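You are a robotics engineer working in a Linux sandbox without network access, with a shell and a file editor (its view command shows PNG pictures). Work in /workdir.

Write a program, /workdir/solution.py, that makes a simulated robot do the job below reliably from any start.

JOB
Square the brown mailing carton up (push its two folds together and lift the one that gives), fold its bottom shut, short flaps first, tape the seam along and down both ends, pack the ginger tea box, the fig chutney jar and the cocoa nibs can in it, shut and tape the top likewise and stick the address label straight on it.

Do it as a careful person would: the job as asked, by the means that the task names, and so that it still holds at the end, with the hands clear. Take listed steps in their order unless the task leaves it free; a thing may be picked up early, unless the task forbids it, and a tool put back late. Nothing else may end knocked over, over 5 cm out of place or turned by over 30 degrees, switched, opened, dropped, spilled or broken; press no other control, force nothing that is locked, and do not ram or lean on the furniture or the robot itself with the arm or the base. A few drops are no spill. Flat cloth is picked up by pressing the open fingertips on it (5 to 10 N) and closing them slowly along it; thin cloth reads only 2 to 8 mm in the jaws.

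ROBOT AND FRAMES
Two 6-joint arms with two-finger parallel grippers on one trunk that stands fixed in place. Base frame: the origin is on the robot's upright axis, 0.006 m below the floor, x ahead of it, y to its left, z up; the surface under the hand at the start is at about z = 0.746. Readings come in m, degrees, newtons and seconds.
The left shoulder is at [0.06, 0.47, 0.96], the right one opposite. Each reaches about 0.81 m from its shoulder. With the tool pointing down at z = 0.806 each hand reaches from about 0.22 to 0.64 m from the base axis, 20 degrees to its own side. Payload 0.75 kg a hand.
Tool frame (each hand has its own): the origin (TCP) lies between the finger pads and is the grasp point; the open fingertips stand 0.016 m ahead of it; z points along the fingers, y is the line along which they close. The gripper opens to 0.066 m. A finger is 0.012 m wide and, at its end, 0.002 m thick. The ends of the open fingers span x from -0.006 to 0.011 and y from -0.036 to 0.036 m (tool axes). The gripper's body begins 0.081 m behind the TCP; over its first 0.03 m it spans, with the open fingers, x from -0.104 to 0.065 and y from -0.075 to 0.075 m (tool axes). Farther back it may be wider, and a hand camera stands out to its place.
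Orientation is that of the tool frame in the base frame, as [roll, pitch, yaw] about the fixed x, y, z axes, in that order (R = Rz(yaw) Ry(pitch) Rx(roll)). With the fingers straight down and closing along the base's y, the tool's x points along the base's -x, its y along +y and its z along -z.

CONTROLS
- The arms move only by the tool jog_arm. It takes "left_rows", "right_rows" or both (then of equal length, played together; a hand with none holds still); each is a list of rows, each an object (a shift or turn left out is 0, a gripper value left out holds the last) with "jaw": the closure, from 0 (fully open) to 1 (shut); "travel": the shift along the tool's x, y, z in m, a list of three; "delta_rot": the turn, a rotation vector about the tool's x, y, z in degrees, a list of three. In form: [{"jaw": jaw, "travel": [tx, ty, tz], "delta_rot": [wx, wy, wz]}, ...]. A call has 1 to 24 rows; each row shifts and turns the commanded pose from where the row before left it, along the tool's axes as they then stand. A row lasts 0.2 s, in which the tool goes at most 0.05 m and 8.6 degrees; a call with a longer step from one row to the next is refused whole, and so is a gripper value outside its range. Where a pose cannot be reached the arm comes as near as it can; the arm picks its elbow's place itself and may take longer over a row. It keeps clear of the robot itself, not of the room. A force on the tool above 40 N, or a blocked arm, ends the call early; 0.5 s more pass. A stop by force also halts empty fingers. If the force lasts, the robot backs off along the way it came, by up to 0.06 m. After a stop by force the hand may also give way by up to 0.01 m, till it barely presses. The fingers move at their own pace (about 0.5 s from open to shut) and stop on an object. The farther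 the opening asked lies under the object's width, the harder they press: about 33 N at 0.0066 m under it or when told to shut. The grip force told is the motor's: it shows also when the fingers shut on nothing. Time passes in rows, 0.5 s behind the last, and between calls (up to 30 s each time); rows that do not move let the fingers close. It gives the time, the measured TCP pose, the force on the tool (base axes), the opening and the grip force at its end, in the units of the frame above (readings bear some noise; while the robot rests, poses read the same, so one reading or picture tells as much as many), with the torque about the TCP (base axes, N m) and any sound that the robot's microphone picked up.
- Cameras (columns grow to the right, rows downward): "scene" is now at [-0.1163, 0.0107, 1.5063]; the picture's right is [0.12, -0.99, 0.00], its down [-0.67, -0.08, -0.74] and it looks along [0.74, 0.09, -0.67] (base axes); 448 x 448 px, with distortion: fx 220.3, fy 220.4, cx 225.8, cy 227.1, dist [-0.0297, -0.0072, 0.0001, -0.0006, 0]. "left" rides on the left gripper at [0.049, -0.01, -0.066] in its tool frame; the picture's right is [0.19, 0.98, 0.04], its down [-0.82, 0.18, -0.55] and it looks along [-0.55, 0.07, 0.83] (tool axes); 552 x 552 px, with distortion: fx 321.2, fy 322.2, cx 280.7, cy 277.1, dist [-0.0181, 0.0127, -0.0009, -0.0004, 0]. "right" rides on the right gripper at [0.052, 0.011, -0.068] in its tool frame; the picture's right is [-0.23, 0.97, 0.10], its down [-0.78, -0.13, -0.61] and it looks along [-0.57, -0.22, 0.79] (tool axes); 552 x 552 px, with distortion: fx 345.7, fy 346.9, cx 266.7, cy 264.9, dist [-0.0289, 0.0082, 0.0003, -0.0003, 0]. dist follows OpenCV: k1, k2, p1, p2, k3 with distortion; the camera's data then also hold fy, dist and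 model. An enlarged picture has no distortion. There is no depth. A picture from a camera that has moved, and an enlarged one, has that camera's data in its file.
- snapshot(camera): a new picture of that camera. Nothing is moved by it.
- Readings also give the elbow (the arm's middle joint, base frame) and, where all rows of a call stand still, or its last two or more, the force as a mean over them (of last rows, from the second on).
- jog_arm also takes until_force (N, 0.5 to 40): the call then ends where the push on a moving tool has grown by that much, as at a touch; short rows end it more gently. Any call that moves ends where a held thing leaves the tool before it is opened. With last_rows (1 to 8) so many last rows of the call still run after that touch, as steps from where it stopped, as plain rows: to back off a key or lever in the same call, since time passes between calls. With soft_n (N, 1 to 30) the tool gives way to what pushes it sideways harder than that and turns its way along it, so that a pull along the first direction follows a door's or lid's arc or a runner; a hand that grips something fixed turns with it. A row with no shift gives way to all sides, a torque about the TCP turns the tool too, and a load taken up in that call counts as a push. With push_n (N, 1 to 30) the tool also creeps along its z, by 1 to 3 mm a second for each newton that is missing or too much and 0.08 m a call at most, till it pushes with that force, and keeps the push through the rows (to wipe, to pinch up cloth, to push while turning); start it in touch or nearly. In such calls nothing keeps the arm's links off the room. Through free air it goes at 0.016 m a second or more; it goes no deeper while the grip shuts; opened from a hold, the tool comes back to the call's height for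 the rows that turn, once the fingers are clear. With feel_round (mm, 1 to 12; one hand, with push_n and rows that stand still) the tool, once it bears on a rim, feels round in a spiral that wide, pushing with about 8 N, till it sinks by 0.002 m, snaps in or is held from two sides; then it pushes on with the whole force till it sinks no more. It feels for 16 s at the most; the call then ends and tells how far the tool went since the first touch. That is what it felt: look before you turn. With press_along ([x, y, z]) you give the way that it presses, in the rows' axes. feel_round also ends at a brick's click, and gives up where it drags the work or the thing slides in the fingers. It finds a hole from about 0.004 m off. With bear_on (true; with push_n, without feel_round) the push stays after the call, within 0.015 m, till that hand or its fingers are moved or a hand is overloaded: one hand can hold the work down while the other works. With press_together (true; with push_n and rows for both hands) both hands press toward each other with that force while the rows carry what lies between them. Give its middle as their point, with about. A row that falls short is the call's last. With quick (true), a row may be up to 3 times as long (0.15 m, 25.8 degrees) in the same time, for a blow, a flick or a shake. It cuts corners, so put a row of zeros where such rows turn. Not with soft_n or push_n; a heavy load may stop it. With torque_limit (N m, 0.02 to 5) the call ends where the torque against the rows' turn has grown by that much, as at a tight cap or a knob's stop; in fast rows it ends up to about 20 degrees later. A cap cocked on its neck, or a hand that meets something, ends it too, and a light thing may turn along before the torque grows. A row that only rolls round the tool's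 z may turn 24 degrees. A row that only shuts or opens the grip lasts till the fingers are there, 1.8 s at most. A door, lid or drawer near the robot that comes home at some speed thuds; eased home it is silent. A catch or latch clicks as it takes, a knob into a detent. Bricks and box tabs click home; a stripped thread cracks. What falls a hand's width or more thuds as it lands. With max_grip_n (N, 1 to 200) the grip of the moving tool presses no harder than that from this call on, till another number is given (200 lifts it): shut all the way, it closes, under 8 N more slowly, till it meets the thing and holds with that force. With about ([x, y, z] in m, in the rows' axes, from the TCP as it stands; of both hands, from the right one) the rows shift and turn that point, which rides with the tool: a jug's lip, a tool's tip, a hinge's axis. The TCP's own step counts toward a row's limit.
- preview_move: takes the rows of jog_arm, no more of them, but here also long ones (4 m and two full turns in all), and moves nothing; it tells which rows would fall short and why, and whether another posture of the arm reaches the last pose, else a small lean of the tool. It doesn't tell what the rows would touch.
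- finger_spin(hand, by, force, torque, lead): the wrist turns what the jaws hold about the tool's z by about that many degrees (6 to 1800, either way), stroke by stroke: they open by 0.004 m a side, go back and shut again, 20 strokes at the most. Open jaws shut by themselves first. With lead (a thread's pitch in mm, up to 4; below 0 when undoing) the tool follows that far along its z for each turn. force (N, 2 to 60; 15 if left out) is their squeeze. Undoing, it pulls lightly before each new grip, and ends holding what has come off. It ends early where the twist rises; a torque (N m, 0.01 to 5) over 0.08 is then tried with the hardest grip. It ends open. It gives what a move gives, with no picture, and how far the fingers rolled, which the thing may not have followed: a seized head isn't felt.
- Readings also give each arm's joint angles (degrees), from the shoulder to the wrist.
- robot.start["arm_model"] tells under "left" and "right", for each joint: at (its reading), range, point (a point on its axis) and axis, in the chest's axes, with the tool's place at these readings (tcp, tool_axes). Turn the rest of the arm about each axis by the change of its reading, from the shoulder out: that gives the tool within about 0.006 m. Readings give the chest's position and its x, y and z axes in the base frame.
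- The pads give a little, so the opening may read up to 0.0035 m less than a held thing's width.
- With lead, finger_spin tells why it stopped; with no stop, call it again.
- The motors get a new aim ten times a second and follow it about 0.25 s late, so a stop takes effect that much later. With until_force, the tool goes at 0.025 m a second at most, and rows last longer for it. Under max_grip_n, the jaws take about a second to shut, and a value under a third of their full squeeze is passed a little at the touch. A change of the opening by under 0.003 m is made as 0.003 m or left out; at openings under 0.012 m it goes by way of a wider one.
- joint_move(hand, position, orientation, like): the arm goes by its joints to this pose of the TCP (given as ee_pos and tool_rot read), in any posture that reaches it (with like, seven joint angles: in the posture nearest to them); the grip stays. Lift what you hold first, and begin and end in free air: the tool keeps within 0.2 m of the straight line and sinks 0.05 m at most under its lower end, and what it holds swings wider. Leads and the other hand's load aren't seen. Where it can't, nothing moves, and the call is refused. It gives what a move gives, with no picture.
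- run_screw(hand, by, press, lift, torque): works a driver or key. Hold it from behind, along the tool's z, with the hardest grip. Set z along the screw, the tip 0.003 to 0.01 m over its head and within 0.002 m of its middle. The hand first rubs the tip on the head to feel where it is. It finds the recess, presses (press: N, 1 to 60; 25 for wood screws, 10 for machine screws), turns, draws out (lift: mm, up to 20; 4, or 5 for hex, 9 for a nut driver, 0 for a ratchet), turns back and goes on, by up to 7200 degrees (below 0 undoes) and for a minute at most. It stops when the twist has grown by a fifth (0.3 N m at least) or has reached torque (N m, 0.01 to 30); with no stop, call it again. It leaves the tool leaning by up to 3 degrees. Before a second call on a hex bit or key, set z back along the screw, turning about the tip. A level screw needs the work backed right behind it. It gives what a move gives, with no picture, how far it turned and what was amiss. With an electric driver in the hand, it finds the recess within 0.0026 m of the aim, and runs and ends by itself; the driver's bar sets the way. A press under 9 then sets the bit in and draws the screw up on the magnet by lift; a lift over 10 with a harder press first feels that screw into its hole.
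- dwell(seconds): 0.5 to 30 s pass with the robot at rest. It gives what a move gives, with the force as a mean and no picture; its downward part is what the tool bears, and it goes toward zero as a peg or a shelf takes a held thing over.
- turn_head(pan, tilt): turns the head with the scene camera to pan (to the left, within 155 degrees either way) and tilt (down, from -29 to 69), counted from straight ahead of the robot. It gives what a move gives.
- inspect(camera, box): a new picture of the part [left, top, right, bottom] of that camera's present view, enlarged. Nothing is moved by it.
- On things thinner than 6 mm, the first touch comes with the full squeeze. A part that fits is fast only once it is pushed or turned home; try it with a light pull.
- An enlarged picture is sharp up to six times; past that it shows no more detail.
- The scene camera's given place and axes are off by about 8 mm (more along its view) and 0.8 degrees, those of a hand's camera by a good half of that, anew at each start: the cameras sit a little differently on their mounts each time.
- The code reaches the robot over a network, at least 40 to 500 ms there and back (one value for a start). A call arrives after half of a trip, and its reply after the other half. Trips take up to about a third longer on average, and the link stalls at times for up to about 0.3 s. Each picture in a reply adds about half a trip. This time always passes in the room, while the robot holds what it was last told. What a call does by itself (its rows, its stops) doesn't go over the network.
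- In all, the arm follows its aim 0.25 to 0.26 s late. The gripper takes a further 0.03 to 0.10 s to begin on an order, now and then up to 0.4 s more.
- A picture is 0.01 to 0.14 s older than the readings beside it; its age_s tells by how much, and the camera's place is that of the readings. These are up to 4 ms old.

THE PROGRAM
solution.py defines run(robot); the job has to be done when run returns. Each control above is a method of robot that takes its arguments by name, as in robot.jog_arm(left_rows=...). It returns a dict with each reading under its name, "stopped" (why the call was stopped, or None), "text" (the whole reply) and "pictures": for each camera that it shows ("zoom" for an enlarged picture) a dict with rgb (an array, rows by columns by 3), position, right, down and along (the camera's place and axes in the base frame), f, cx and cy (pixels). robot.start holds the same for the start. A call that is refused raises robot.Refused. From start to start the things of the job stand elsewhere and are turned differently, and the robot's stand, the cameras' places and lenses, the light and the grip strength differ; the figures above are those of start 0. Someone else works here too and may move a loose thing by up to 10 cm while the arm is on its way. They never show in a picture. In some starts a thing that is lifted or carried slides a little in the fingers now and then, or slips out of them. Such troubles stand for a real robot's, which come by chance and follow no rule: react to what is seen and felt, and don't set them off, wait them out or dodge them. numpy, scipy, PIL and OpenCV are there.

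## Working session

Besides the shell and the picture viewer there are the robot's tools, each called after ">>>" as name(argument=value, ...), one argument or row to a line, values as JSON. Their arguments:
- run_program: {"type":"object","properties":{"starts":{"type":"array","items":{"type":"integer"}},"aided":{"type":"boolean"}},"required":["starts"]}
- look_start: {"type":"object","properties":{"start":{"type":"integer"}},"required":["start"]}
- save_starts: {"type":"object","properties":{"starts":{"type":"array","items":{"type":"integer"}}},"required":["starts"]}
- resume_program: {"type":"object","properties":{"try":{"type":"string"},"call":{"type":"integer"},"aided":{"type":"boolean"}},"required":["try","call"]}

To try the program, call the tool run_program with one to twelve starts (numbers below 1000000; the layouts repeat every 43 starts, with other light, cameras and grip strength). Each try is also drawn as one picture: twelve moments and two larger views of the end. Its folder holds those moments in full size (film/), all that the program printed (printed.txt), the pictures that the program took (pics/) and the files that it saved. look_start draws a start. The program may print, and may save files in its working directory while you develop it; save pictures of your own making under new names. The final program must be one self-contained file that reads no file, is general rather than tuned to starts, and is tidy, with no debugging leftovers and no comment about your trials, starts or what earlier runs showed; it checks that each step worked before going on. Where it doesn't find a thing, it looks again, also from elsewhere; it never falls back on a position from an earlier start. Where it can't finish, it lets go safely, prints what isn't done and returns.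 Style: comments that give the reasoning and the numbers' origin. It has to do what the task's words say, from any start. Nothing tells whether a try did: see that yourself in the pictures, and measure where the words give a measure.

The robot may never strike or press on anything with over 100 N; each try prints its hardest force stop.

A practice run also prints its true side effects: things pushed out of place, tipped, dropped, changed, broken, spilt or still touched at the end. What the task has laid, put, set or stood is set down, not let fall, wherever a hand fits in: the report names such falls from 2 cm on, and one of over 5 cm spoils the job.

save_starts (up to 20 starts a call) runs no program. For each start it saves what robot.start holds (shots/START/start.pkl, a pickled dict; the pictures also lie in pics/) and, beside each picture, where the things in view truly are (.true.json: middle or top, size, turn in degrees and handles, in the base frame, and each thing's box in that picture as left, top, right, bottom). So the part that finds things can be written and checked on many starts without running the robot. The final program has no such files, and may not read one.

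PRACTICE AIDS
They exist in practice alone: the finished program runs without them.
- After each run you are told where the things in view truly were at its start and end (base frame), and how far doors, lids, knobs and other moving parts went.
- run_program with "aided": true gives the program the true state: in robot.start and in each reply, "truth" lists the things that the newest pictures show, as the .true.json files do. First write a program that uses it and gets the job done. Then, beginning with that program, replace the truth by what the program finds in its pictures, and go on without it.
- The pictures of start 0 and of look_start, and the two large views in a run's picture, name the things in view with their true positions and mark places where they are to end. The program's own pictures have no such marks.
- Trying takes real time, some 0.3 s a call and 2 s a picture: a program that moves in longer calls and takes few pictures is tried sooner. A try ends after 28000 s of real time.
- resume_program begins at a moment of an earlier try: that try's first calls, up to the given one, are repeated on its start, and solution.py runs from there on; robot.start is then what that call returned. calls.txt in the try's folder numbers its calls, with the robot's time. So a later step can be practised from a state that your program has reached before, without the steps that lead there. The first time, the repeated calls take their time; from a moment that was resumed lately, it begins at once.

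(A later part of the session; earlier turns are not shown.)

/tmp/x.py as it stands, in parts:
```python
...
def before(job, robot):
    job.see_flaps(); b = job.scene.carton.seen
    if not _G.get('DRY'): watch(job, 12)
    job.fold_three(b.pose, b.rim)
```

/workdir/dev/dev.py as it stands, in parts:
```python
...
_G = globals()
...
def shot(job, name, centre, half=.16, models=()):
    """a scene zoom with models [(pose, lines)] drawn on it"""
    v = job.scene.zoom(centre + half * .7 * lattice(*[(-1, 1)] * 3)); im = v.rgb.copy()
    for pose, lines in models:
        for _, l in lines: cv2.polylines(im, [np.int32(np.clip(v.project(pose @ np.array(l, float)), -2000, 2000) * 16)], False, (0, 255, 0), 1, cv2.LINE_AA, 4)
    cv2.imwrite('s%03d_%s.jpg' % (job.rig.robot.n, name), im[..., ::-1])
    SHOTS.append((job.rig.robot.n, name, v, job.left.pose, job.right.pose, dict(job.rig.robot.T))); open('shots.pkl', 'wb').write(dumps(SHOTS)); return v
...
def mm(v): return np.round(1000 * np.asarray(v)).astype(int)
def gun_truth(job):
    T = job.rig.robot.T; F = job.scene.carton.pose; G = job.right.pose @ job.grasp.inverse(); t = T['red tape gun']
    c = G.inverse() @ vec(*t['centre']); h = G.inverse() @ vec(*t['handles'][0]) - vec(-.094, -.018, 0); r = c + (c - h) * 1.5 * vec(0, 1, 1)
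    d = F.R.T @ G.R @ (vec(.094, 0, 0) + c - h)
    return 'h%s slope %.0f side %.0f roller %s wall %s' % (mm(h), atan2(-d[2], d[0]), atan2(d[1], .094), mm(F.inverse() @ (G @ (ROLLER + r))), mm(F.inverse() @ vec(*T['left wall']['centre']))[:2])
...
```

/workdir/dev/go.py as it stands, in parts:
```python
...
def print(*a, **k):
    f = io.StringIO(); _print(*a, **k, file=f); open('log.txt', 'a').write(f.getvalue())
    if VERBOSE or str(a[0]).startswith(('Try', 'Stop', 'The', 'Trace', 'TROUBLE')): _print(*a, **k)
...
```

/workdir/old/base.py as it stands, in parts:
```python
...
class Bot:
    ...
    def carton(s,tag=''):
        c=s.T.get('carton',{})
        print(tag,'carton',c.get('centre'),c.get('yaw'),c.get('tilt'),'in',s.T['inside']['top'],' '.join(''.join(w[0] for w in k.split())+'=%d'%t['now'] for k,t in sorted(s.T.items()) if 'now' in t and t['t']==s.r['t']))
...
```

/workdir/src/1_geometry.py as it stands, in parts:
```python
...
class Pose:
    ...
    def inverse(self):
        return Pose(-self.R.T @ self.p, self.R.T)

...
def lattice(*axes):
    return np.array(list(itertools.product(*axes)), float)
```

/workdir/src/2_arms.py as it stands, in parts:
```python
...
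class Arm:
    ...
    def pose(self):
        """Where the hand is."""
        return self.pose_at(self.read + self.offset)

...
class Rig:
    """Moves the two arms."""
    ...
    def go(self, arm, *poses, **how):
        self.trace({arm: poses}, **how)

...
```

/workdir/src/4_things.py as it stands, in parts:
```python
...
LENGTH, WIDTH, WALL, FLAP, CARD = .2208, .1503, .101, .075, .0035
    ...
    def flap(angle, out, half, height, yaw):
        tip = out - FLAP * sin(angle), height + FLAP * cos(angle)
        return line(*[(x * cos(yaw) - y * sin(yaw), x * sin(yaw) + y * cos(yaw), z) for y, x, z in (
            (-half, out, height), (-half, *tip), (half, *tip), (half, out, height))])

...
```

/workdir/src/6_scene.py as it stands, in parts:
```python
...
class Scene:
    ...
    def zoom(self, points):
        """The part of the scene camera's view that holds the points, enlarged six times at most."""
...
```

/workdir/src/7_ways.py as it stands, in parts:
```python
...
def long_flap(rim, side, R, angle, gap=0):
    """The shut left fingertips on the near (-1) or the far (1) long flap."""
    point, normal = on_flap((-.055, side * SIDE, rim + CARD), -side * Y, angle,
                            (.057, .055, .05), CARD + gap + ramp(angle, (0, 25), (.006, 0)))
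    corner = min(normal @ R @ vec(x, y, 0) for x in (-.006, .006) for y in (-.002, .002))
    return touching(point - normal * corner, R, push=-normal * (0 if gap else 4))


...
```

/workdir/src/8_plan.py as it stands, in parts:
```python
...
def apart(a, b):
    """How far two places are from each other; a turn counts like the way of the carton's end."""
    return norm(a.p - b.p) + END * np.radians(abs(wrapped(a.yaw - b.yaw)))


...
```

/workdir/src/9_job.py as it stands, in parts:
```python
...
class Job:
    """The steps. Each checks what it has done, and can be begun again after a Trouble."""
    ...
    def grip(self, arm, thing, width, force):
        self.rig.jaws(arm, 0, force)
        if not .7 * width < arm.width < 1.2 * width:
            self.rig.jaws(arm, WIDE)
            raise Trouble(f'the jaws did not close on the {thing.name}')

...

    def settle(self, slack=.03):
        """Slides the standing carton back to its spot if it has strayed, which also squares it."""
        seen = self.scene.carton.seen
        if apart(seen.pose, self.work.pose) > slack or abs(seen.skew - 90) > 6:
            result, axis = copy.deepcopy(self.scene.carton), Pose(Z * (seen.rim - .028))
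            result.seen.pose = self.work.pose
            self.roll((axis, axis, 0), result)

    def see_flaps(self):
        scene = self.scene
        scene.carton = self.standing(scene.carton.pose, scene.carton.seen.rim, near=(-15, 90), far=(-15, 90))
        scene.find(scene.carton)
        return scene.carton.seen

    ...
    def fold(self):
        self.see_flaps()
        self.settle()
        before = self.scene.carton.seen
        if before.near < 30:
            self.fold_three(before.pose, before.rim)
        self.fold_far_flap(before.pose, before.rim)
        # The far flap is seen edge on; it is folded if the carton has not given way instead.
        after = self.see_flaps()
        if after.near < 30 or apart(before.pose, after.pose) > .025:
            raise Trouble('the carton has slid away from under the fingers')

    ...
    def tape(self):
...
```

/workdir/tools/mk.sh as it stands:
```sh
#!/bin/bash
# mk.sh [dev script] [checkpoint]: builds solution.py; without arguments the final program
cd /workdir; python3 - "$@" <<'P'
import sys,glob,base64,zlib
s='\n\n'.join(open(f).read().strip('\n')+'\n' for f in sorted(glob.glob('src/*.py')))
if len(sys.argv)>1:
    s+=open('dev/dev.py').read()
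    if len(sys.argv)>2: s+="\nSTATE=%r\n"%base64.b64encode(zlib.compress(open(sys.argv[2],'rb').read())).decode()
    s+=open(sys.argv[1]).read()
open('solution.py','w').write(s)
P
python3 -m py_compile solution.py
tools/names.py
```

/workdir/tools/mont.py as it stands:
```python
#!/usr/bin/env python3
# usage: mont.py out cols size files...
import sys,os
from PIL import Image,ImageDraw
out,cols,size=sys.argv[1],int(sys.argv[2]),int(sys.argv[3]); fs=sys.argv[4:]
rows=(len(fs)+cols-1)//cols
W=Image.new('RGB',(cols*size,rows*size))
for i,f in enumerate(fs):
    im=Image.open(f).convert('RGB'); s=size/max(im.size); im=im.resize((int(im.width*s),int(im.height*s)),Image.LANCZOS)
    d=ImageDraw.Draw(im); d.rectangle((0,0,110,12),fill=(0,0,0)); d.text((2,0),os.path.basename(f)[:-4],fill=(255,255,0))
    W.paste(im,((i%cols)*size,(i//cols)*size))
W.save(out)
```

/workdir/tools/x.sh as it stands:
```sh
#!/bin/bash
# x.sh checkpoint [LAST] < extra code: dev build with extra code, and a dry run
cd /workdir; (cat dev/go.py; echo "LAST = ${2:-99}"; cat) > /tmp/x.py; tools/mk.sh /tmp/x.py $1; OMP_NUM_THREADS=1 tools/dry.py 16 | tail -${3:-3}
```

```bash
cd /workdir && python3 - <<'E'
import sys; sys.path.insert(0,'tools'); from ed import *
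sub('''    """The shut left fingertips on the near (-1) or the far (1) long flap."""''','''    """The shut left fingertips on the near (-1) or the far (1) long flap. They rub it towards its
    crease, which bears the carton down on the table instead of pushing it away."""''')
sub("(.057, .055, .05), CARD","(.068, .053, .048), CARD")
sub("""        self.see_flaps()
        self.settle()
""","""        self.see_flaps()
        self.settle(.015)
""")
sub("def settle(self, slack=.03):","def settle(self, slack):")
sub("""        # The far flap is seen edge on; it is folded if the carton has not given way instead.
        after = self.see_flaps()
        if after.near < 30 or apart(before.pose, after.pose) > .025:""","""        # Once folded, the far flap is seen edge on and may be missed; it has given way if the carton has not.
        after = self.see_flaps()
        if after.near < 30 or after.far < 30 and apart(before.pose, after.pose) > .025:""")
E
cat tools/tl.sh; for s in 89 93; do echo "#### $s"; awk '/== (4|11) /{p=1} /== (5|12) /{p=0} p' runs/092_start$s/log.txt | grep -v "^Trying\|true tilt\| enter " | sed 's/standing_carton/sc/; s/ *TXT//; s/heard: //; s/ *rolled/ R/; s/harder/H/; s/  */ /g' | cut -c1-130; done
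```

```text
#!/bin/bash
# tl.sh run: the taping lines of a log, compact
for R in /workdir/runs/$1*; do echo "# $R"; grep "rolled\|gauge:\|TROUBLE\|heard\|lay_strip\|look taped" $R/log.txt | sed 's/ *TXT [0-9]* heard: /~/; s/\brip/r/g; s/, //g' | awk '/^~/ {printf "%s", $0; next} /harder [0-9]  w/ {printf "(%s)", $(NF-1); next} {print}' | cut -c1-200; done
#### 89
== 4 tape the bottom n=190 t=518
 191 look sc q0.85 (0.358 -0.209 -79) moved [0 0] skew=92.2 near=49.4 far=46.4
 200 look sc q0.83 (0.352 -0.215 -76) moved [2 0] skew=91.5 near=47.9 far=46.3
 202 look tape_gun(hand) q0.79 (0.510 -0.516 21) moved [ 2 -3] err [-11 -1] -0 
 203 grip right off [-2 -1 -1] width 21.8
 210 gauge: roller moved [ 0 0 -6] lean 38 | grip 32.6 true h[ 0 4 -14] slope 111 side -3 roller [198 -24 186] wall [-109 7]
 216 rip
 217 R [111 -2 145] H 0 h[ 3 0 -12] slope 82 side -2 roller [125 2 145] wall [-109 7] w22.1
 218 rip, rip
 220 R [ 53 0 193] H 0 h[ 3 0 -11] slope 81 side 0 roller [ 64 6 193] wall [-110 7] w21.8
 221 rip
 221 R [ 16 0 193] H 0 w21.8
 225 rip, rip
 225 R [-20 1 192] H 0 w21.8
 226 rip, rip
 226 R [-56 0 191] H 0 w21.8
 227 rip, rip
 227 R [-91 2 191] H 0 w21.8
 228 rip
 228 R [-136 -4 175] H 0 w21.8
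 230 rip
 231 R [-126 5 147] H 0 h[ 5 -1 -9] slope 43 side -6 roller [-125 -8 143] wall [-109 7] w21.6
 232 rip
 233 R [-127 4 128] H 0 h[ 6 -1 -9] slope 42 side -5 roller [-125 -8 123] wall [-109 7] w21.6
 234 snap
 235 R [-124 6 133] H 0 h[ 5 5 -11] slope 70 side -6 roller [-141 -10 118] wall [-109 6] w22.3
 241 gauge: roller moved [-1 0 1] lean 36 | grip 33.0 true h[ 4 7 -11] slope 116 side -9 roller [179 -44 190] wall [-110 6]
 248 look tape_gun(hand) q0.76 (0.516 -0.517 16) moved [6 0] err [-13 2] -1 
 249 look taped_carton q0.88 (0.351 -0.213 -76) moved [-1 2] skew=89
== 11 tape the top n=356 t=963
 357 look sc q0.83 (0.346 -0.214 -77) moved [0 0] skew=91.8 near=46.7 far=44.3
 360 look tape_gun(hand) q0.66 (0.513 -0.501 10) moved [-3 15] err [-16 18] -7 
 362 look tape_gun(hand) q0.77 (0.519 -0.520 17) moved [ 6 -18] err [-10 -1] -0 
 364 look tape_gun(hand) q0.74 (0.517 -0.518 16) moved [-2 2] err [-12 1] -1 
 365 grip right off [-2 0 -3] width 21.8
 372 gauge: roller moved [-5 0 5] lean 35 | grip 33.0 true h[ 4 5 -10] slope 111 side -4 roller [201 -17 189] wall [-109 7]
 378 rip, snap, rip
 379 R [108 -5 68] H 0 h[ 6 0 -8] slope 81 side 1 roller [128 5 65] wall [-109 7] w22.1
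 380 rip, rip, rip
 382 R [ 55 3 123] H 0 h[ 7 0 -6] slope 80 side 4 roller [ 69 19 120] wall [-109 7] w21.8
 383 rip
 383 R [ 18 2 122] H 0 w21.8
 387 rip, rip
 387 R [-18 3 120] H 0 w21.8
 388 rip, rip
 388 R [-56 2 119] H 0 w21.8
 389 rip
 389 R [-92 2 116] H 0 w22.1
 390 rip, rip
 390 R [-129 -1 114] H 0 w22.3
 392 snap, rip, snap
 393 R [-118 11 85] H 0 h[ 8 5 -10] slope 46 side -6 roller [-121 -6 70] wall [-109 7] w22.1
 399 R [-110 7 61] H None h[ 9 6 -11] slope 48 side -7 roller [-121 -14 35] wall [-109 7] w22.6
TROUBLE n=399 tape lay_strip roll_tape: the tape does not stick
 418 look sc q0.80 (0.346 -0.214 -77) moved [0 1] skew=91.7 near=8.03 far=65.2
 420 look tape_gun(hand) q0.79 (0.523 -0.518 12) moved [6 0] err [-11 1] -1 
 421 grip right off [-3 2 -2] width 21.8
 428 gauge: roller moved [ 1 0 -1] lean 37 | grip 32.9 true h[ 1 5 -12] slope 112 side -4 roller [199 -18 186] wall [-109 7]
 434 rip, snap, rip
 435 R [108 -5 69] H 0 h[ 3 0 -9] slope 82 side -0 roller [126 3 70] wall [-109 7] w22.1
 436 rip, rip, rip
 438 R [ 53 2 120] H 0 h[ 4 0 -7] slope 80 side 4 roller [ 66 18 120] wall [-109 7] w21.8
 439 rip
 439 R [ 16 1 120] H 0 w21.8
 443 rip, rip
 443 R [-22 1 118] H 0 w21.6
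 444 rip, rip
 444 R [-57 2 117] H 0 w21.6
 445 rip, rip
 445 R [-94 3 116] H 0 w21.6
 446 rip
 446 R [-138 -6 99] H 0 w21.6
 448 rip
 449 R [-127 4 75] H 0 h[ 6 1 -7] slope 44 side -4 roller [-125 -5 71] wall [-109 7] w21.6
 450 rip
 451 R [-126 6 58] H 0 h[ 6 -1 -7] slope 43 side -4 roller [-125 -2 51] wall [-109 7] w21.6
 452 snap, rip, snap
 453 R [-124 7 60] H 0 h[ 6 5 -8] slope 69 side -5 roller [-140 -6 44] wall [-108 7] w22.1
 459 gauge: roller moved [0 0 3] lean 36 | grip 33.3 true h[ 4 7 -11] slope 116 side -7 roller [180 -35 192] wall [-109 6]
 466 look tape_gun(hand) q0.80 (0.411 -0.468 16) moved [ 4 -1] err [-12 2] -0 
 467 look taped_carton q0.89 (0.351 -0.212 -74) moved [4 1] skew=90.2
#### 93
== 4 tape the bottom n=221 t=622
 222 look sc q0.83 (0.358 -0.211 -75) moved [0 0] skew=92.6 near=50 far=38.3
 224 look tape_gun(hand) q0.84 (0.240 -0.636 -5) moved [1 0] err [-3 1] 1 
 225 grip right off [-2 0 2] width 22.4
 232 gauge: roller moved [ 13 0 -13] lean 39 | grip 28.9 true h[ 1 3 -4] slope 112 side -1 roller [187 -31 173] wall [-109 0]
 238 rip
 239 R [108 -2 145] H 0 h[ 3 0 -3] slope 81 side 1 roller [128 3 147] wall [-109 -1] w22.9
 240 rip, rip
 242 R [ 54 2 195] H 0 h[ 3 2 -2] slope 81 side 3 roller [ 62 9 194] wall [-109 -1] w21.8
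 243 rip
 243 R [ 17 1 194] H 0 w21.8
 247 rip, rip
 247 R [-21 2 194] H 0 w21.8
 248 rip, rip
 248 R [-58 4 194] H 0 w22.1
 249 rip, rip
 249 R [-91 4 192] H 0 w22.1
 250 rip
 250 R [-138 -3 174] H 0 w21.6
 257 R [-111 4 152] H None h[ 6 7 -4] slope 47 side -3 roller [-119 1 132] wall [-109 -1] w23.1
TROUBLE n=257 tape lay_strip roll_tape: the tape does not stick
 258 snap
 271 look sc q0.71 (0.358 -0.216 -75) moved [ 0 -5] skew=90.2 near=1.71 far=68.2
 273 look tape_gun(hand) q0.85 (0.245 -0.641 -5) moved [ 5 -5] err [-3 1] 1 
 274 grip right off [-3 1 2] width 22.1
 281 gauge: roller moved [ 13 0 -16] lean 40 | grip 29.6 true h[ 0 2 -4] slope 113 side 0 roller [181 -28 176] wall [-108 2]
 287 rip
 288 R [110 -3 145] H 0 h[ 2 1 -2] slope 81 side 0 roller [129 0 147] wall [-108 2] w22.6
 289 rip, rip, rip
 291 R [ 54 1 195] H 0 h[ 3 2 -3] slope 81 side 2 roller [ 64 7 194] wall [-108 2] w21.8
 292 rip
 292 R [ 16 2 195] H 0 w21.8
 296 rip, rip
 296 R [-22 3 194] H 0 w21.8
 297 rip, rip
 297 R [-56 4 193] H 0 w21.8
 298 rip, rip
 298 R [-92 4 192] H 0 w22.1
 299 rip
 299 R [-139 -4 176] H 0 w21.6
 306 R [-111 4 151] H None h[ 5 7 -5] slope 47 side -4 roller [-120 -1 132] wall [-108 2] w22.9
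TROUBLE n=306 tape lay_strip roll_tape: the tape does not stick
 314 snap
 315 right hand out of reach, approached as far as the arm can: row 4 (row 4: the arm would meet the robot's body; short by 0.014 
 315 the right wrist leant on something, up to 39 N
 315 hardest press of base, trunk or arm so far: 38 N
 315 stopped in row 5 (right hand): the arm was blocked (hand on the robot's body); the commanded pose is now the measured one
 316 look sc q0.69 (0.357 -0.217 -74) moved [-1 -1] skew=91.2 near=78.6 far=67.6
 317 thud
 317 hardest press of base, trunk or arm so far: 38 N
 318 hardest press of base, trunk or arm so far: 38 N
 319 hardest press of base, trunk or arm so far: 38 N
 320 hardest press of base, trunk or arm so far: 38 N
 321 look tape_gun(hand) q-0.18 (0.229 -0.655 -10) moved [-16 -15] err [ 229 -735] -10 
 322 look tape_gun q0.19 (0.135 -0.654 -24) moved [-110 -13] err [ 135 -734] -24 
 323 look tape_gun q0.21 (0.120 -0.641 -23) moved [-15 13] err [ 120 -721] -23 
 324 hardest press of base, trunk or arm so far: 38 N
 325 hardest press of base, trunk or arm so far: 38 N
 326 look tape_gun q-0.16 (0.240 -0.620 -2) moved [-5 20] err [ 240 -700] -2 
 327 look tape_gun q0.20 (0.271 -0.522 32) moved [ 26 119] err [ 271 -602] 32 
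 328 look tape_gun q0.20 (0.281 -0.539 31) moved [ 10 -17] err [ 281 -619] 31 
 332 look tape_gun q0.22 (0.647 -0.359 75) moved [-8 3] err [ 647 -439] 75 
 333 look tape_gun q0.24 (0.579 -0.124 87) moved [ 2 -2] err [ 579 -204] 87 
 334 look tape_gun q-0.01 (0.551 0.011 86) moved [ 7 -14] err [551 -69] 86 
 335 look tape_gun q0.25 (0.653 -0.362 71) moved [-1 0] err [ 653 -442] 71 
 336 hardest press of base, trunk or arm so far: 38 N
 337 look tape_gun(hand) q0.20 (0.596 -0.113 91) moved [19 8] err [539 -56] -15 
 338 hardest press of base, trunk or arm so far: 38 N
 339 hardest press of base, trunk or arm so far: 38 N
 340 look tape_gun(hand) q0.10 (0.565 0.011 85) moved [ 21 -14] err [508 68] -21 
 341 hardest press of base, trunk or arm so far: 38 N
TROUBLE n=341 tape take_gun hover find: the tape gun is not to be seen as it should be
 342 hardest press of base, trunk or arm so far: 38 N
 343 hardest press of base, trunk or arm so far: 38 N
 344 hardest press of base, trunk or arm so far: 38 N
 345 hardest press of base, trunk or arm so far: 38 N
 346 hardest press of base, trunk or arm so far: 38 N
 347 hardest press of base, trunk or arm so far: 38 N
 348 hardest press of base, trunk or arm so far: 38 N
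 349 hardest press of base, trunk or arm so far: 38 N
 350 hardest press of base, trunk or arm so far: 38 N
 351 hardest press of base, trunk or arm so far: 38 N
 352 look sc q0.69 (0.357 -0.218 -75) moved [ 0 -1] skew=91.8 near=78.2 far=67.5
 353 hardest press of base, trunk or arm so far: 38 N
 354 look tape_gun(hand) q-0.20 (0.265 -0.637 -3) moved [20 4] err [ 208 -580] 71 
 355 look tape_gun q0.22 (0.125 -0.667 -43) moved [-120 -27] err [ 68 -610] 31 
 356 look tape_gun q0.19 (0.100 -0.669 -51) moved [-25 -2] err [ 43 -612] 23 
 357 hardest press of base, trunk or arm so far: 38 N
 358 hardest press of base, trunk or arm so far: 38 N
 359 look tape_gun q-0.16 (0.240 -0.620 -2) moved [-5 21] err [ 183 -563] 72 
 360 look tape_gun q0.19 (0.271 -0.519 31) moved [ 26 121] err [ 214 -462] -75 
 361 look tape_gun q0.17 (0.281 -0.537 30) moved [ 10 -17] err [ 224 -480] -76 
 365 look tape_gun q0.25 (0.653 -0.360 72) moved [ 5 -1] err [ 596 -303] -34 
 366 look tape_gun q0.25 (0.581 -0.125 88) moved [ 1 -3] err [524 -68] -18 
 367 look tape_gun q-0.03 (0.559 0.007 88) moved [ 15 -18] err [502 64] -18 
 368 hardest press of base, trunk or arm so far: 38 N
 369 look tape_gun(hand) q0.17 (0.634 -0.345 74) moved [-14 14] err [ 577 -288] -32 
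 370 hardest press of base, trunk or arm so far: 38 N
 371 hardest press of base, trunk or arm so far: 38 N
 372 look tape_gun(hand) q0.20 (0.596 -0.110 90) moved [16 13] err [539 -53] -16 
 373 hardest press of base, trunk or arm so far: 38 N
 374 hardest press of base, trunk or arm so far: 38 N
 375 look tape_gun(hand) q0.10 (0.564 0.014 85) moved [ 20 -11] err [507 71] -21 
 376 hardest press of base, trunk or arm so far: 38 N
TROUBLE n=376 tape take_gun hover find: the tape gun is not to be seen as it should be
Stopped in 4 tape the bottom
```

```bash
cd /workdir && cat > tools/tl.sh <<'E'
#!/bin/bash
# tl.sh run: the taping lines of a log, compact
for R in /workdir/runs/$1*; do echo "# $R"; grep "rolled\|gauge:\|TROUBLE\|heard\|look taped" $R/log.txt | sed 's/ *TXT [0-9]* heard: /~/; s/\brip/r/g; s/, //g; s/  */ /g; s/\[ /[/g; s/ rolled//; s/harder /H/; s/ wall \[[^]]*\]//; s/ | grip.*//' | awk '/^~/ {printf "%s", $0; next} /H[0-9] w/ {printf "(%s %s %s)", $2, $4, $5; next} {print}' | cut -c1-260; done
E
tools/tl.sh 092_start96; grep " enter " runs/092_start93/log.txt | tail -12 | cut -c1-150; python3 tools/mont.py /tmp/m.jpg 3 520 runs/092_start93/fit271_*.jpg runs/092_start93/fit316_*.jpg runs/092_start89/fit418_*.jpg
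```

```text
# /workdir/runs/092_start96
TROUBLE n=133 square_up expect: the carton has stayed as it was
 193 gauge: roller moved [1 0 3] lean 36
~r 200 [106 -4 145] H0 h[3 -3 2] slope 81 side -0 roller [126 -7 145] w22.0
~rr~r 203 [55 1 194] H0 h[4 -3 2] slope 77 side 2 roller [75 1 196] w22.2
~r([17 194] H0)~rr([-19 191] H0)~rr([-56 189] H0)~rr([-93 187] H0)~rr([-132 185] H0)~rsnap 214 [-123 6 153] H0 h[3 1 -1] slope 49 side -6 roller [-126 -18 147] w20.7
 220 [-116 12 156] HNone h[2 3 -2] slope 51 side -6 roller [-124 -17 145] w20.8
TROUBLE n=220 tape lay_strip roll_tape: the tape does not stick
 245 gauge: roller moved [-2 0 -5] lean 38
~rr 253 [105 -3 146] H1 h[3 -4 2] slope 81 side -1 roller [125 -9 147] w22.7
~rrr 256 [49 1 195] H1 h[3 -1 3] slope 82 side 0 roller [56 -5 194] w21.8
~rr([20 194] H1)~rr([-18 193] H1)~rr([-56 192] H1)~rr([-91 190] H1)~r([-137 173] H1)~r 267 [-123 6 152] H0 h[3 0 1] slope 49 side -6 roller [-125 -16 148] w21.6
~snap 269 [-119 14 153] H0 h[1 2 -2] slope 49 side -7 roller [-124 -18 146] w21.6
 275 gauge: roller moved [-3 0 2] lean 36
 283 look taped_carton q0.87 (0.358 -0.206 -77) moved [2 1] skew=89.4
TROUBLE n=283 tape: the tape has not run in one piece
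 300 gauge: roller moved [-1 0 -4] lean 38
~r 307 [109 -4 146] H0 h[2 -3 2] slope 82 side -1 roller [124 -10 147] w22.4
~rrr 310 [55 1 194] H0 h[3 0 2] slope 81 side 0 roller [61 -5 193] w21.8
~r([18 194] H0)~rr([-19 192] H0)~rr([-56 192] H0)~rr([-92 190] H0)~r([-136 174] H0)~snap 321 [-116 9 157] H0 h[2 4 0] slope 51 side -3 roller [-124 -4 146] w21.8
~rsnap 323 [-119 18 154] H0 h[1 3 -3] slope 49 side -4 roller [-124 -5 146] w21.7
 329 gauge: roller moved [-3 0 3] lean 36
 337 look taped_carton q0.86 (0.358 -0.205 -77) moved [1 2] skew=89.2
TROUBLE n=337 tape: the tape has not run in one piece
 362 gauge: roller moved [0 0 -3] lean 38
~r 369 [109 -4 146] H0 h[4 -3 1] slope 81 side -1 roller [126 -11 146] w22.4
~rrr 372 [56 0 194] H0 h[3 -1 2] slope 81 side -0 roller [64 -7 193] w21.7
~r([18 194] H0)~rr([-18 194] H0)~rr([-55 193] H0)~rr([-90 191] H0)~r([-136 175] H0)~r 383 [-124 5 147] H0 h[3 0 1] slope 44 side -5 roller [-126 -15 141] w21.6
~r 385 [-124 4 130] H0 h[3 1 0] slope 43 side -5 roller [-125 -16 125] w21.6
~snap 387 [-121 7 135] H0 h[5 5 0] slope 70 side -5 roller [-141 -14 119] w22.2
 393 gauge: roller moved [3 0 2] lean 36
 401 look taped_carton q0.85 (0.355 -0.213 -76) moved [2 0] skew=89.5
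 517 gauge: roller moved [-1 0 1] lean 37
~r 524 [106 -5 68] H0 h[3 -3 3] slope 81 side -0 roller [124 -9 69] w22.2
~rr~r 527 [54 2 119] H0 h[3 -3 3] slope 77 side 1 roller [74 -1 121] w22.0
~r([17 119] H0)~rr([-20 117] H0)~rr([-57 115] H0)~rrr([-94 113] H0)~r([-138 98] H0)~rsnap 538 [-117 9 81] H0 h[2 2 -1] slope 45 side -8 roller [-125 -24 70] w20.7
 544 [-114 7 58] HNone h[3 3 -1] slope 45 side -8 roller [-123 -26 44] w21.1
TROUBLE n=544 tape lay_strip roll_tape: the tape does not stick
 570 gauge: roller moved [-3 0 -4] lean 38
~rsnapr 577 [111 -7 70] H0 h[4 -3 3] slope 82 side -1 roller [125 -13 69] w22.6
~rrr 580 [56 1 120] H0 h[4 0 2] slope 81 side -0 roller [61 -6 119] w21.8
~r([19 120] H0)~rr([-16 120] H0)~rr([-54 119] H0)~rr([-89 118] H0)~r([-134 99] H0)~r 591 [-123 4 75] H0 h[2 1 1] slope 44 side -4 roller [-124 -13 71] w21.8
~rsnapr 593 [-123 5 56] H0 h[2 1 0] slope 43 side -5 roller [-124 -12 51] w21.8
~snap 595 [-119 9 62] H0 h[4 5 0] slope 69 side -5 roller [-138 -14 47] w22.4
 601 gauge: roller moved [0 0 -4] lean 38
 609 look taped_carton q0.82 (0.352 -0.214 -74) moved [7 -1] skew=89.9
 637 look taped_carton q0.82 (0.351 -0.211 -74) moved [-1 3] skew=90.2
  66 enter right 0.008 #5 [58. 47. 48.  1. 67. -2.] ['pick', 'hover']
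  96 enter right 0.009 #0 [32. 46. 52.  0. 50. -0.] ['bring', 'put_down']
  102 enter left 0.008 #1 [-60.  56.  44. -14.  47.  26.] ['drag', 'enter_carton']
  110 enter right 0.012 #0 [ -27.   22.  121. -137.  -70.   36.] ['make_room', 'enter_carton']
  139 enter right 0.010 #0 [ -24.   27.  110. -140.  -75.   37.] ['make_room', 'enter_carton']
  222 enter right 0.006 #4 [-45. -12. 129.  -0.  63. -40.] ['take_gun', 'hover']
  234 enter right 0.002 #0 [  32.  -27.  112.  -31.   50. -160.] ['tape', 'lay_strip']
  262 enter right 0.005 #4 [-48. -16. 130.   2.  63. -43.] ['let_go', 'put_down']
  271 enter right 0.007 #4 [-45. -12. 129.  -0.  63. -40.] ['take_gun', 'hover']
  283 enter right 0.004 #0 [  30.  -27.  112.  -29.   51. -163.] ['tape', 'lay_strip']
  313 enter right 0.011 #4 [-48. -15. 130.   3.  63. -44.] ['let_go', 'put_down']
  346 enter right 0.005 #4 [-48. -15. 130.   3.  63. -44.] ['let_go', 'put_down']
```

View /tmp/m.jpg

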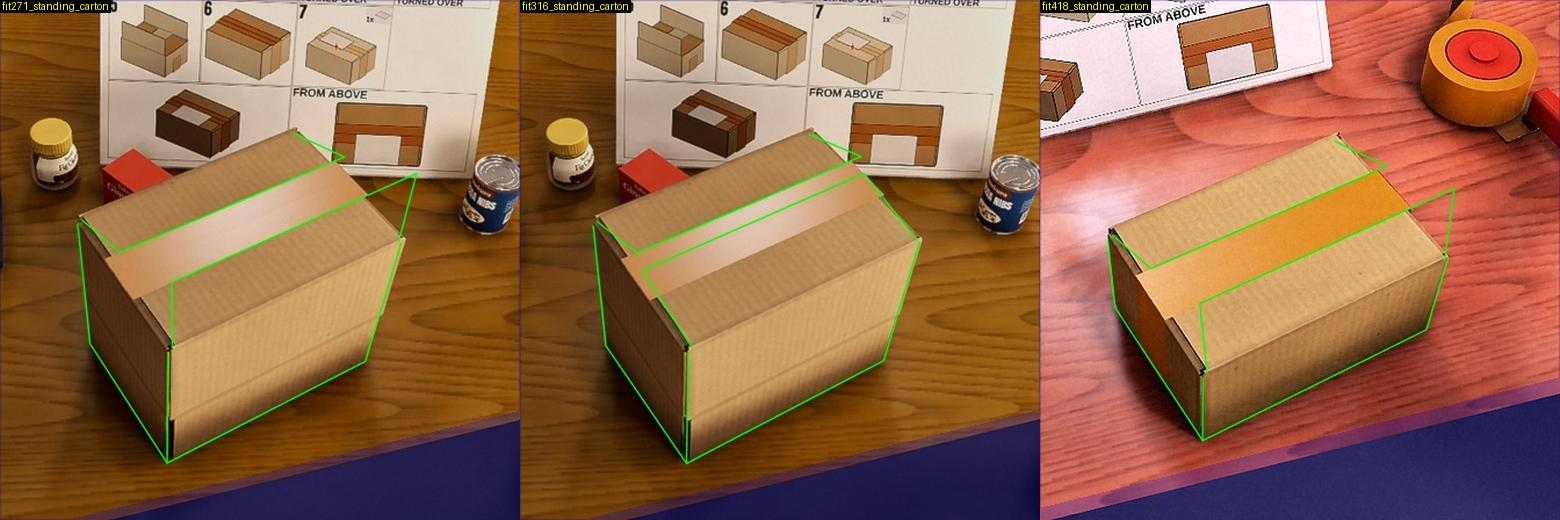

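```bash
cd /workdir && export OMP_NUM_THREADS=1; cat tools/lab.py | head -30; ls runs/092_start96/pics | sed -n '1,3p'; grep "look tape_gun(hand)" runs/092_start96/log.txt runs/092_start93/log.txt | head -12 | cut -c1-130; sed -n 1,40p src/3_pictures.py
```

```text
import sys,time,pickle; sys.path.insert(0,'/workdir/tools'); import dry
globals().update({k:v for k,v in dry.load().items() if k[:2]!='__' and k!='print'})
ALL='16 2 43 44 89 90 91 92 93 51 9 96 97 55'.split()
def cal(st):
    z,p,R,off=pickle.load(open(f'/tmp/cal{st}.pkl','rb')); return z,Pose(p,R)
def zoom(D,fix,P,r):
    w=View(D['scene'],fix); u,v=w.project(P); h=w.focal*r/((P-w.camera.p)@w.camera.R[:,2]); return View(dry.synth(D,[u-h,v-h,u+h,v+h]),fix)
def sheet(ims,cols,size=None,out='/tmp/m.png'):
    ims=[cv2.resize(i,(size,size),interpolation=cv2.INTER_AREA) if size else i for i in ims]; ims+=[0*ims[0]]*(-len(ims)%cols)
    cv2.imwrite(out,np.vstack([np.hstack(ims[i:i+cols]) for i in range(0,len(ims),cols)])[...,::-1])
def plane(view,F,half,n=448,tick=.02):
    a=np.linspace(-half,half,n); G=np.stack([*np.meshgrid(a,-a),np.zeros((n,n))],-1)
    im=cv2.remap(view.rgb,view.project(F@G).astype(np.float32),None,1)
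    for x in np.arange(-20,21)*tick:
        for y in np.arange(-20,21)*tick: cv2.circle(im,(round((x+half)/2/half*(n-1)),round((half-y)/2/half*(n-1))),3 if x==y==0 else 1,(0,255,0),-1)
    return im
def why(a,way,blocks=None,other=None,**bulk):
    out=[]
    for bend in(1,-1):
        q,m=a.solve(way,bend); span=norm(a.links(q)[1]-a.shoulder.p,axis=1); mo=q-a.offset; tl=np.minimum(mo-JOINT_LOW,JOINT_HIGH-mo); i,j=np.unravel_index(tl.argmin(),tl.shape); c=a.clearance(q,BODY if blocks is None else blocks,other,**bulk)
        out.append((min(m,c.min()),f'bend{bend:+d} span {span.max():.3f}@{span.argmax()} joint{j+1} left {tl.min():.0f}@{i} q5 {np.abs(q[:,4]).min():.0f}@{np.abs(q[:,4]).argmin()} leap {np.abs(np.diff(q,axis=0)).max(initial=0):.0f} clear {c.min():.3f}@{c.argmin()}'))
    return max(out)[1]
000_left.json
000_left.png
000_right.json
runs/092_start96/log.txt:  186 look tape_gun(hand) q0.80 (0.408 -0.592 -28) moved [0 1]  err [4 2] 1 
runs/092_start96/log.txt:  237 look tape_gun(hand) q0.80 (0.406 -0.596 -30) moved [-2 -3]  err [3 1] 1 
runs/092_start96/log.txt:  282 look tape_gun(hand) q0.79 (0.410 -0.599 -31) moved [ 3 -3]  err [3 2] 0 
runs/092_start96/log.txt:  292 look tape_gun(hand) q0.76 (0.411 -0.599 -31) moved [ 1 -1]  err [4 2] 0 
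runs/092_start96/log.txt:  336 look tape_gun(hand) q0.81 (0.415 -0.601 -31) moved [ 4 -2]  err [3 2] 0 
runs/092_start96/log.txt:  355 look tape_gun(hand) q0.80 (0.416 -0.602 -31) moved [ 1 -1]  err [4 1] 0 
runs/092_start96/log.txt:  400 look tape_gun(hand) q0.81 (0.416 -0.607 -35) moved [-1 -5]  err [3 2] 1 
runs/092_start96/log.txt:  509 look tape_gun(hand) q0.80 (0.416 -0.607 -35) moved [0 0]  err [3 2] 1 
runs/092_start96/log.txt:  563 look tape_gun(hand) q0.83 (0.416 -0.611 -39) moved [ 0 -4]  err [4 3] -0 
runs/092_start96/log.txt:  608 look tape_gun(hand) q0.82 (0.405 -0.594 -29) moved [-3 -1]  err [3 2] 1 
runs/092_start93/log.txt:  224 look tape_gun(hand) q0.84 (0.240 -0.636 -5) moved [1 0]  err [-3  1] 1 
runs/092_start93/log.txt:  273 look tape_gun(hand) q0.85 (0.245 -0.641 -5) moved [ 5 -5]  err [-3  1] 1 
# ---------------------------------------------------------------------------------- pictures

# Light and colour cast vary so much that the table can have the hue of the tea box or of the
# jar's lid. So things are found by their outlines, and a colour only has to be plausible:
# these are generous ranges of green / red, blue / green and brightness.
COLOURS = {'red': ((0, .55, 60), (.6, 1.5, 255)), 'yellow': ((.72, 0, 100), (1.15, .7, 255)),
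           'pale': ((.78, .78, 100), (1.25, 1.3, 255)), 'dark': ((.65, .65, 0), (2, 2, 130))}
DIRECTIONS = 12


class View:
    """An undistorted picture and its camera, whose axes are right, down and along the view."""

    def __init__(self, picture):
        axes = np.column_stack([picture[name] for name in ('right', 'down', 'along')])
        self.camera = Pose(picture['position'], Rotation.from_matrix(axes).as_matrix())
        self.rgb, self.focal = picture['rgb'], picture['f']
        self.centre = vec(picture['cx'], picture['cy'])
        self.hidden = np.pad(np.zeros(np.subtract(self.rgb.shape[:2], 2), np.uint8), 1, constant_values=1)

    def project(self, points):
        local = (points - self.camera.p) @ self.camera.R
        return self.centre + self.focal * local[..., :2] / np.maximum(local[..., 2:], .01)

    def scale(self, points):
        """Pixels per metre."""
        return self.focal / np.maximum((points - self.camera.p) @ self.camera.R[:, 2], .01)

    def index(self, pixels):
        rows, columns = self.hidden.shape
        return (np.clip(pixels[..., 1] + .5, 0, rows - 1).astype(int),
                np.clip(pixels[..., 0] + .5, 0, columns - 1).astype(int))

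    def hide(self, blocks=(), middles=(), radii=()):
        """Marks what blocks and balls cover: there, a missing edge says nothing."""
        for pose, half in blocks:
            corners = self.project(pose @ (lattice(*[(-1, 1)] * 3) * half))
            cv2.fillConvexPoly(self.hidden, cv2.convexHull(np.int32(corners)), 1)
        for middle, radius in zip(middles, radii):
            size = int(radius * self.scale(middle))
```

```bash
cd /workdir && export OMP_NUM_THREADS=1; ls runs/092_start96/pics | grep "^\(19\|21\|22\|38\)" | grep png | tr '\n' ' '; python3 tools/mont.py /tmp/m.jpg 3 560 runs/092_start96/fit193_*.jpg runs/092_start96/fit186_*.jpg runs/092_start96/pics/214_*.png runs/092_start96/pics/383_*.png runs/092_start96/pics/385_*.png runs/092_start96/pics/387_*.png
```

```text
198_zoom.png 199_zoom.png 222_zoom.png 223_zoom.png 225_zoom.png 386_zoom.png 387_zoom.png Traceback (most recent call last):
  File "/workdir/tools/mont.py", line 9, in <module>
    im=Image.open(f).convert('RGB'); s=size/max(im.size); im=im.resize((int(im.width*s),int(im.height*s)),Image.LANCZOS)
       ~~~~~~~~~~^^^
    fp = builtins.open(filename, "rb")
FileNotFoundError: [Errno 2] No such file or directory: 'runs/092_start96/pics/214_*.png'
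```

View /tmp/m.jpg

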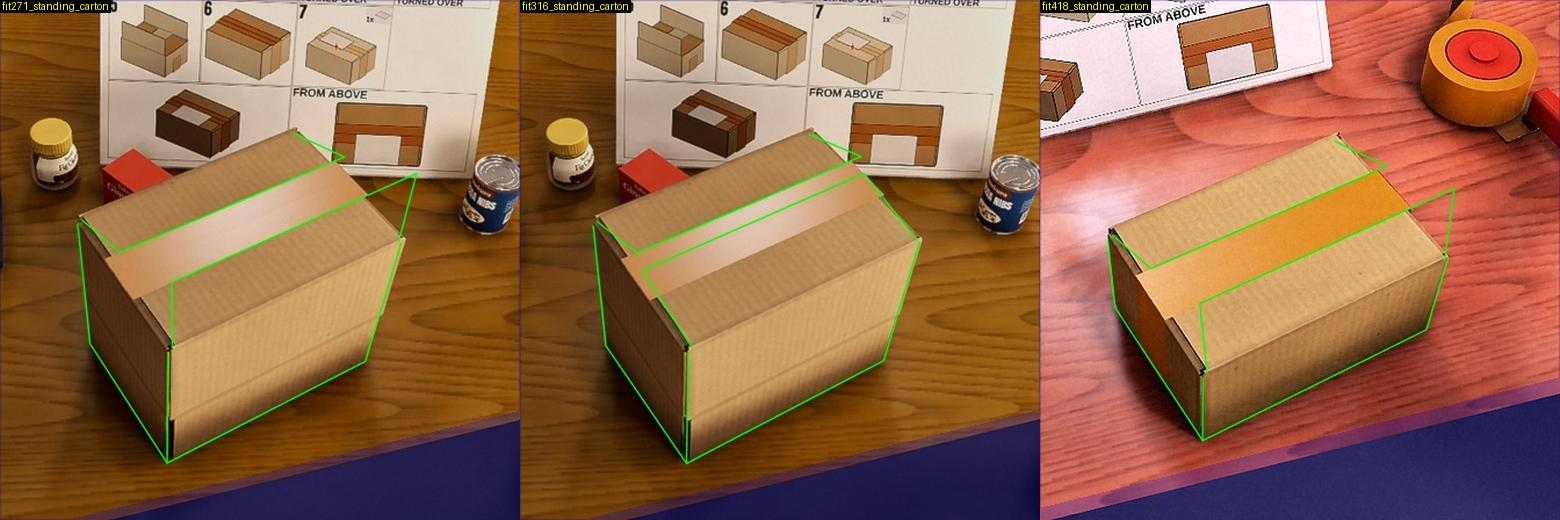

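```bash
cd /workdir && python3 tools/mont.py /tmp/m.jpg 3 600 runs/092_start96/fit193_*.jpg runs/092_start96/fit186_*.jpg runs/092_start93/fit224_*.jpg
```

```text
(no output)
```

View /tmp/m.jpg

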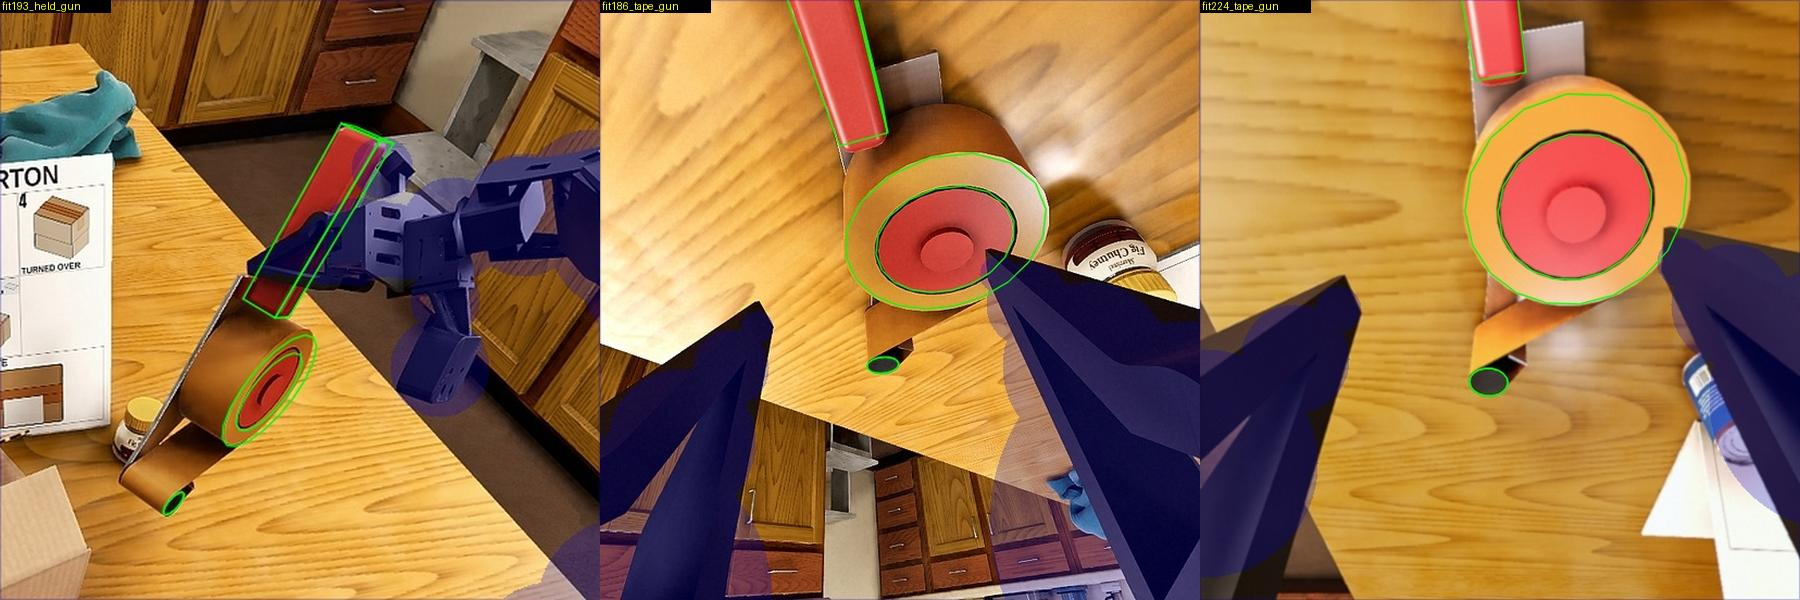

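```bash
cd /workdir && export OMP_NUM_THREADS=1; sed -n '/ 203 rolled/,/ 214 rolled/p' runs/092_start96/log.txt | cut -c1-80; sed -n '205,216p' runs/092_start96/calls.txt | cut -c1-100
cat > dev/nose.py <<'E'
def nose(job, name=''):
    r = job.right; v = shot(job, 'n', r.pose @ r.point + .02 * Z, .06); job.scene.zoom(r.pose.p + .17 * lattice(*[(-1, 1)] * 3) - .1 * Z)
    if not _G.get('DRY'): F = job.scene.carton.pose.inverse(); print(job.rig.robot.n - 1, name, 'aim', mm(F @ (r.aim @ r.point)), 'is', mm(F @ (r.pose @ r.point)), gun_truth(job).split(' wall')[0], 'w%.1f' % (1000 * r.width))
E
(cat dev/nose.py; cat <<'E'
def before(job, robot):
    class Done(Exception): pass
    rt = Job.roll_tape; go = Rig.go
    def g(s, arm, *poses, **how):
        if arm is s.right and len(arm.load) and how.get('step') == .005 and (job.scene.carton.pose.inverse() @ (poses[-1] @ arm.point))[0] < -.1:
            for p in poses: go(s, arm, p, **how); nose(job)
            if (job.scene.carton.pose.inverse() @ (p @ arm.point))[2] < job.scene.carton.seen.rim - .035: raise Done
        else: go(s, arm, *poses, **how)
    Rig.go = g
    try: job.tape()
    except Done: pass
E
) | tools/x.sh runs/092_start96/ck04_183.pkl 3
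```

```text
  203 rolled [ 55   1 194] harder 0 h[ 4 -3  2] slope 77 side 2 roller [ 75   1 
   TXT 204 heard: rip
  204 rolled [ 17   1 194] harder 0  w22.1
  205 enter left 0.006 #0 [-46.  55.  46. -80.  56.  24.] ['lay_strip', 'enter_c
   TXT 208 heard: rip, rip
  208 rolled [-19   2 191] harder 0  w22.1
   TXT 209 heard: rip, rip
  209 rolled [-56   2 189] harder 0  w22.1
   TXT 210 heard: rip, rip
  210 rolled [-93   2 187] harder 0  w22.1
   TXT 211 heard: rip, rip
  211 rolled [-132    1  185] harder 0  w22.1
   TXT 213 heard: rip, snap
  214 rolled [-123    6  153] harder 0 h[ 3  1 -1] slope 49 side -6 roller [-126
205 562.0 s jog_arm
206 566.1 s jog_arm
207 568.8 s jog_arm
208 571.8 s jog_arm
209 574.7 s jog_arm
210 577.6 s jog_arm
211 580.4 s jog_arm
212 585.1 s jog_arm
213 587.4 s jog_arm
214 587.6 s inspect
215 589.4 s jog_arm
216 590.3 s jog_arm
  231 rolled [-105    9  132] harder None h[622 175  88] slope 17 side 39 roller [465 107 -95] wall [-89 107] w22.0
The end
== dry 16: 48 calls, 19 pics, sim 92 s, cpu 2 s
```

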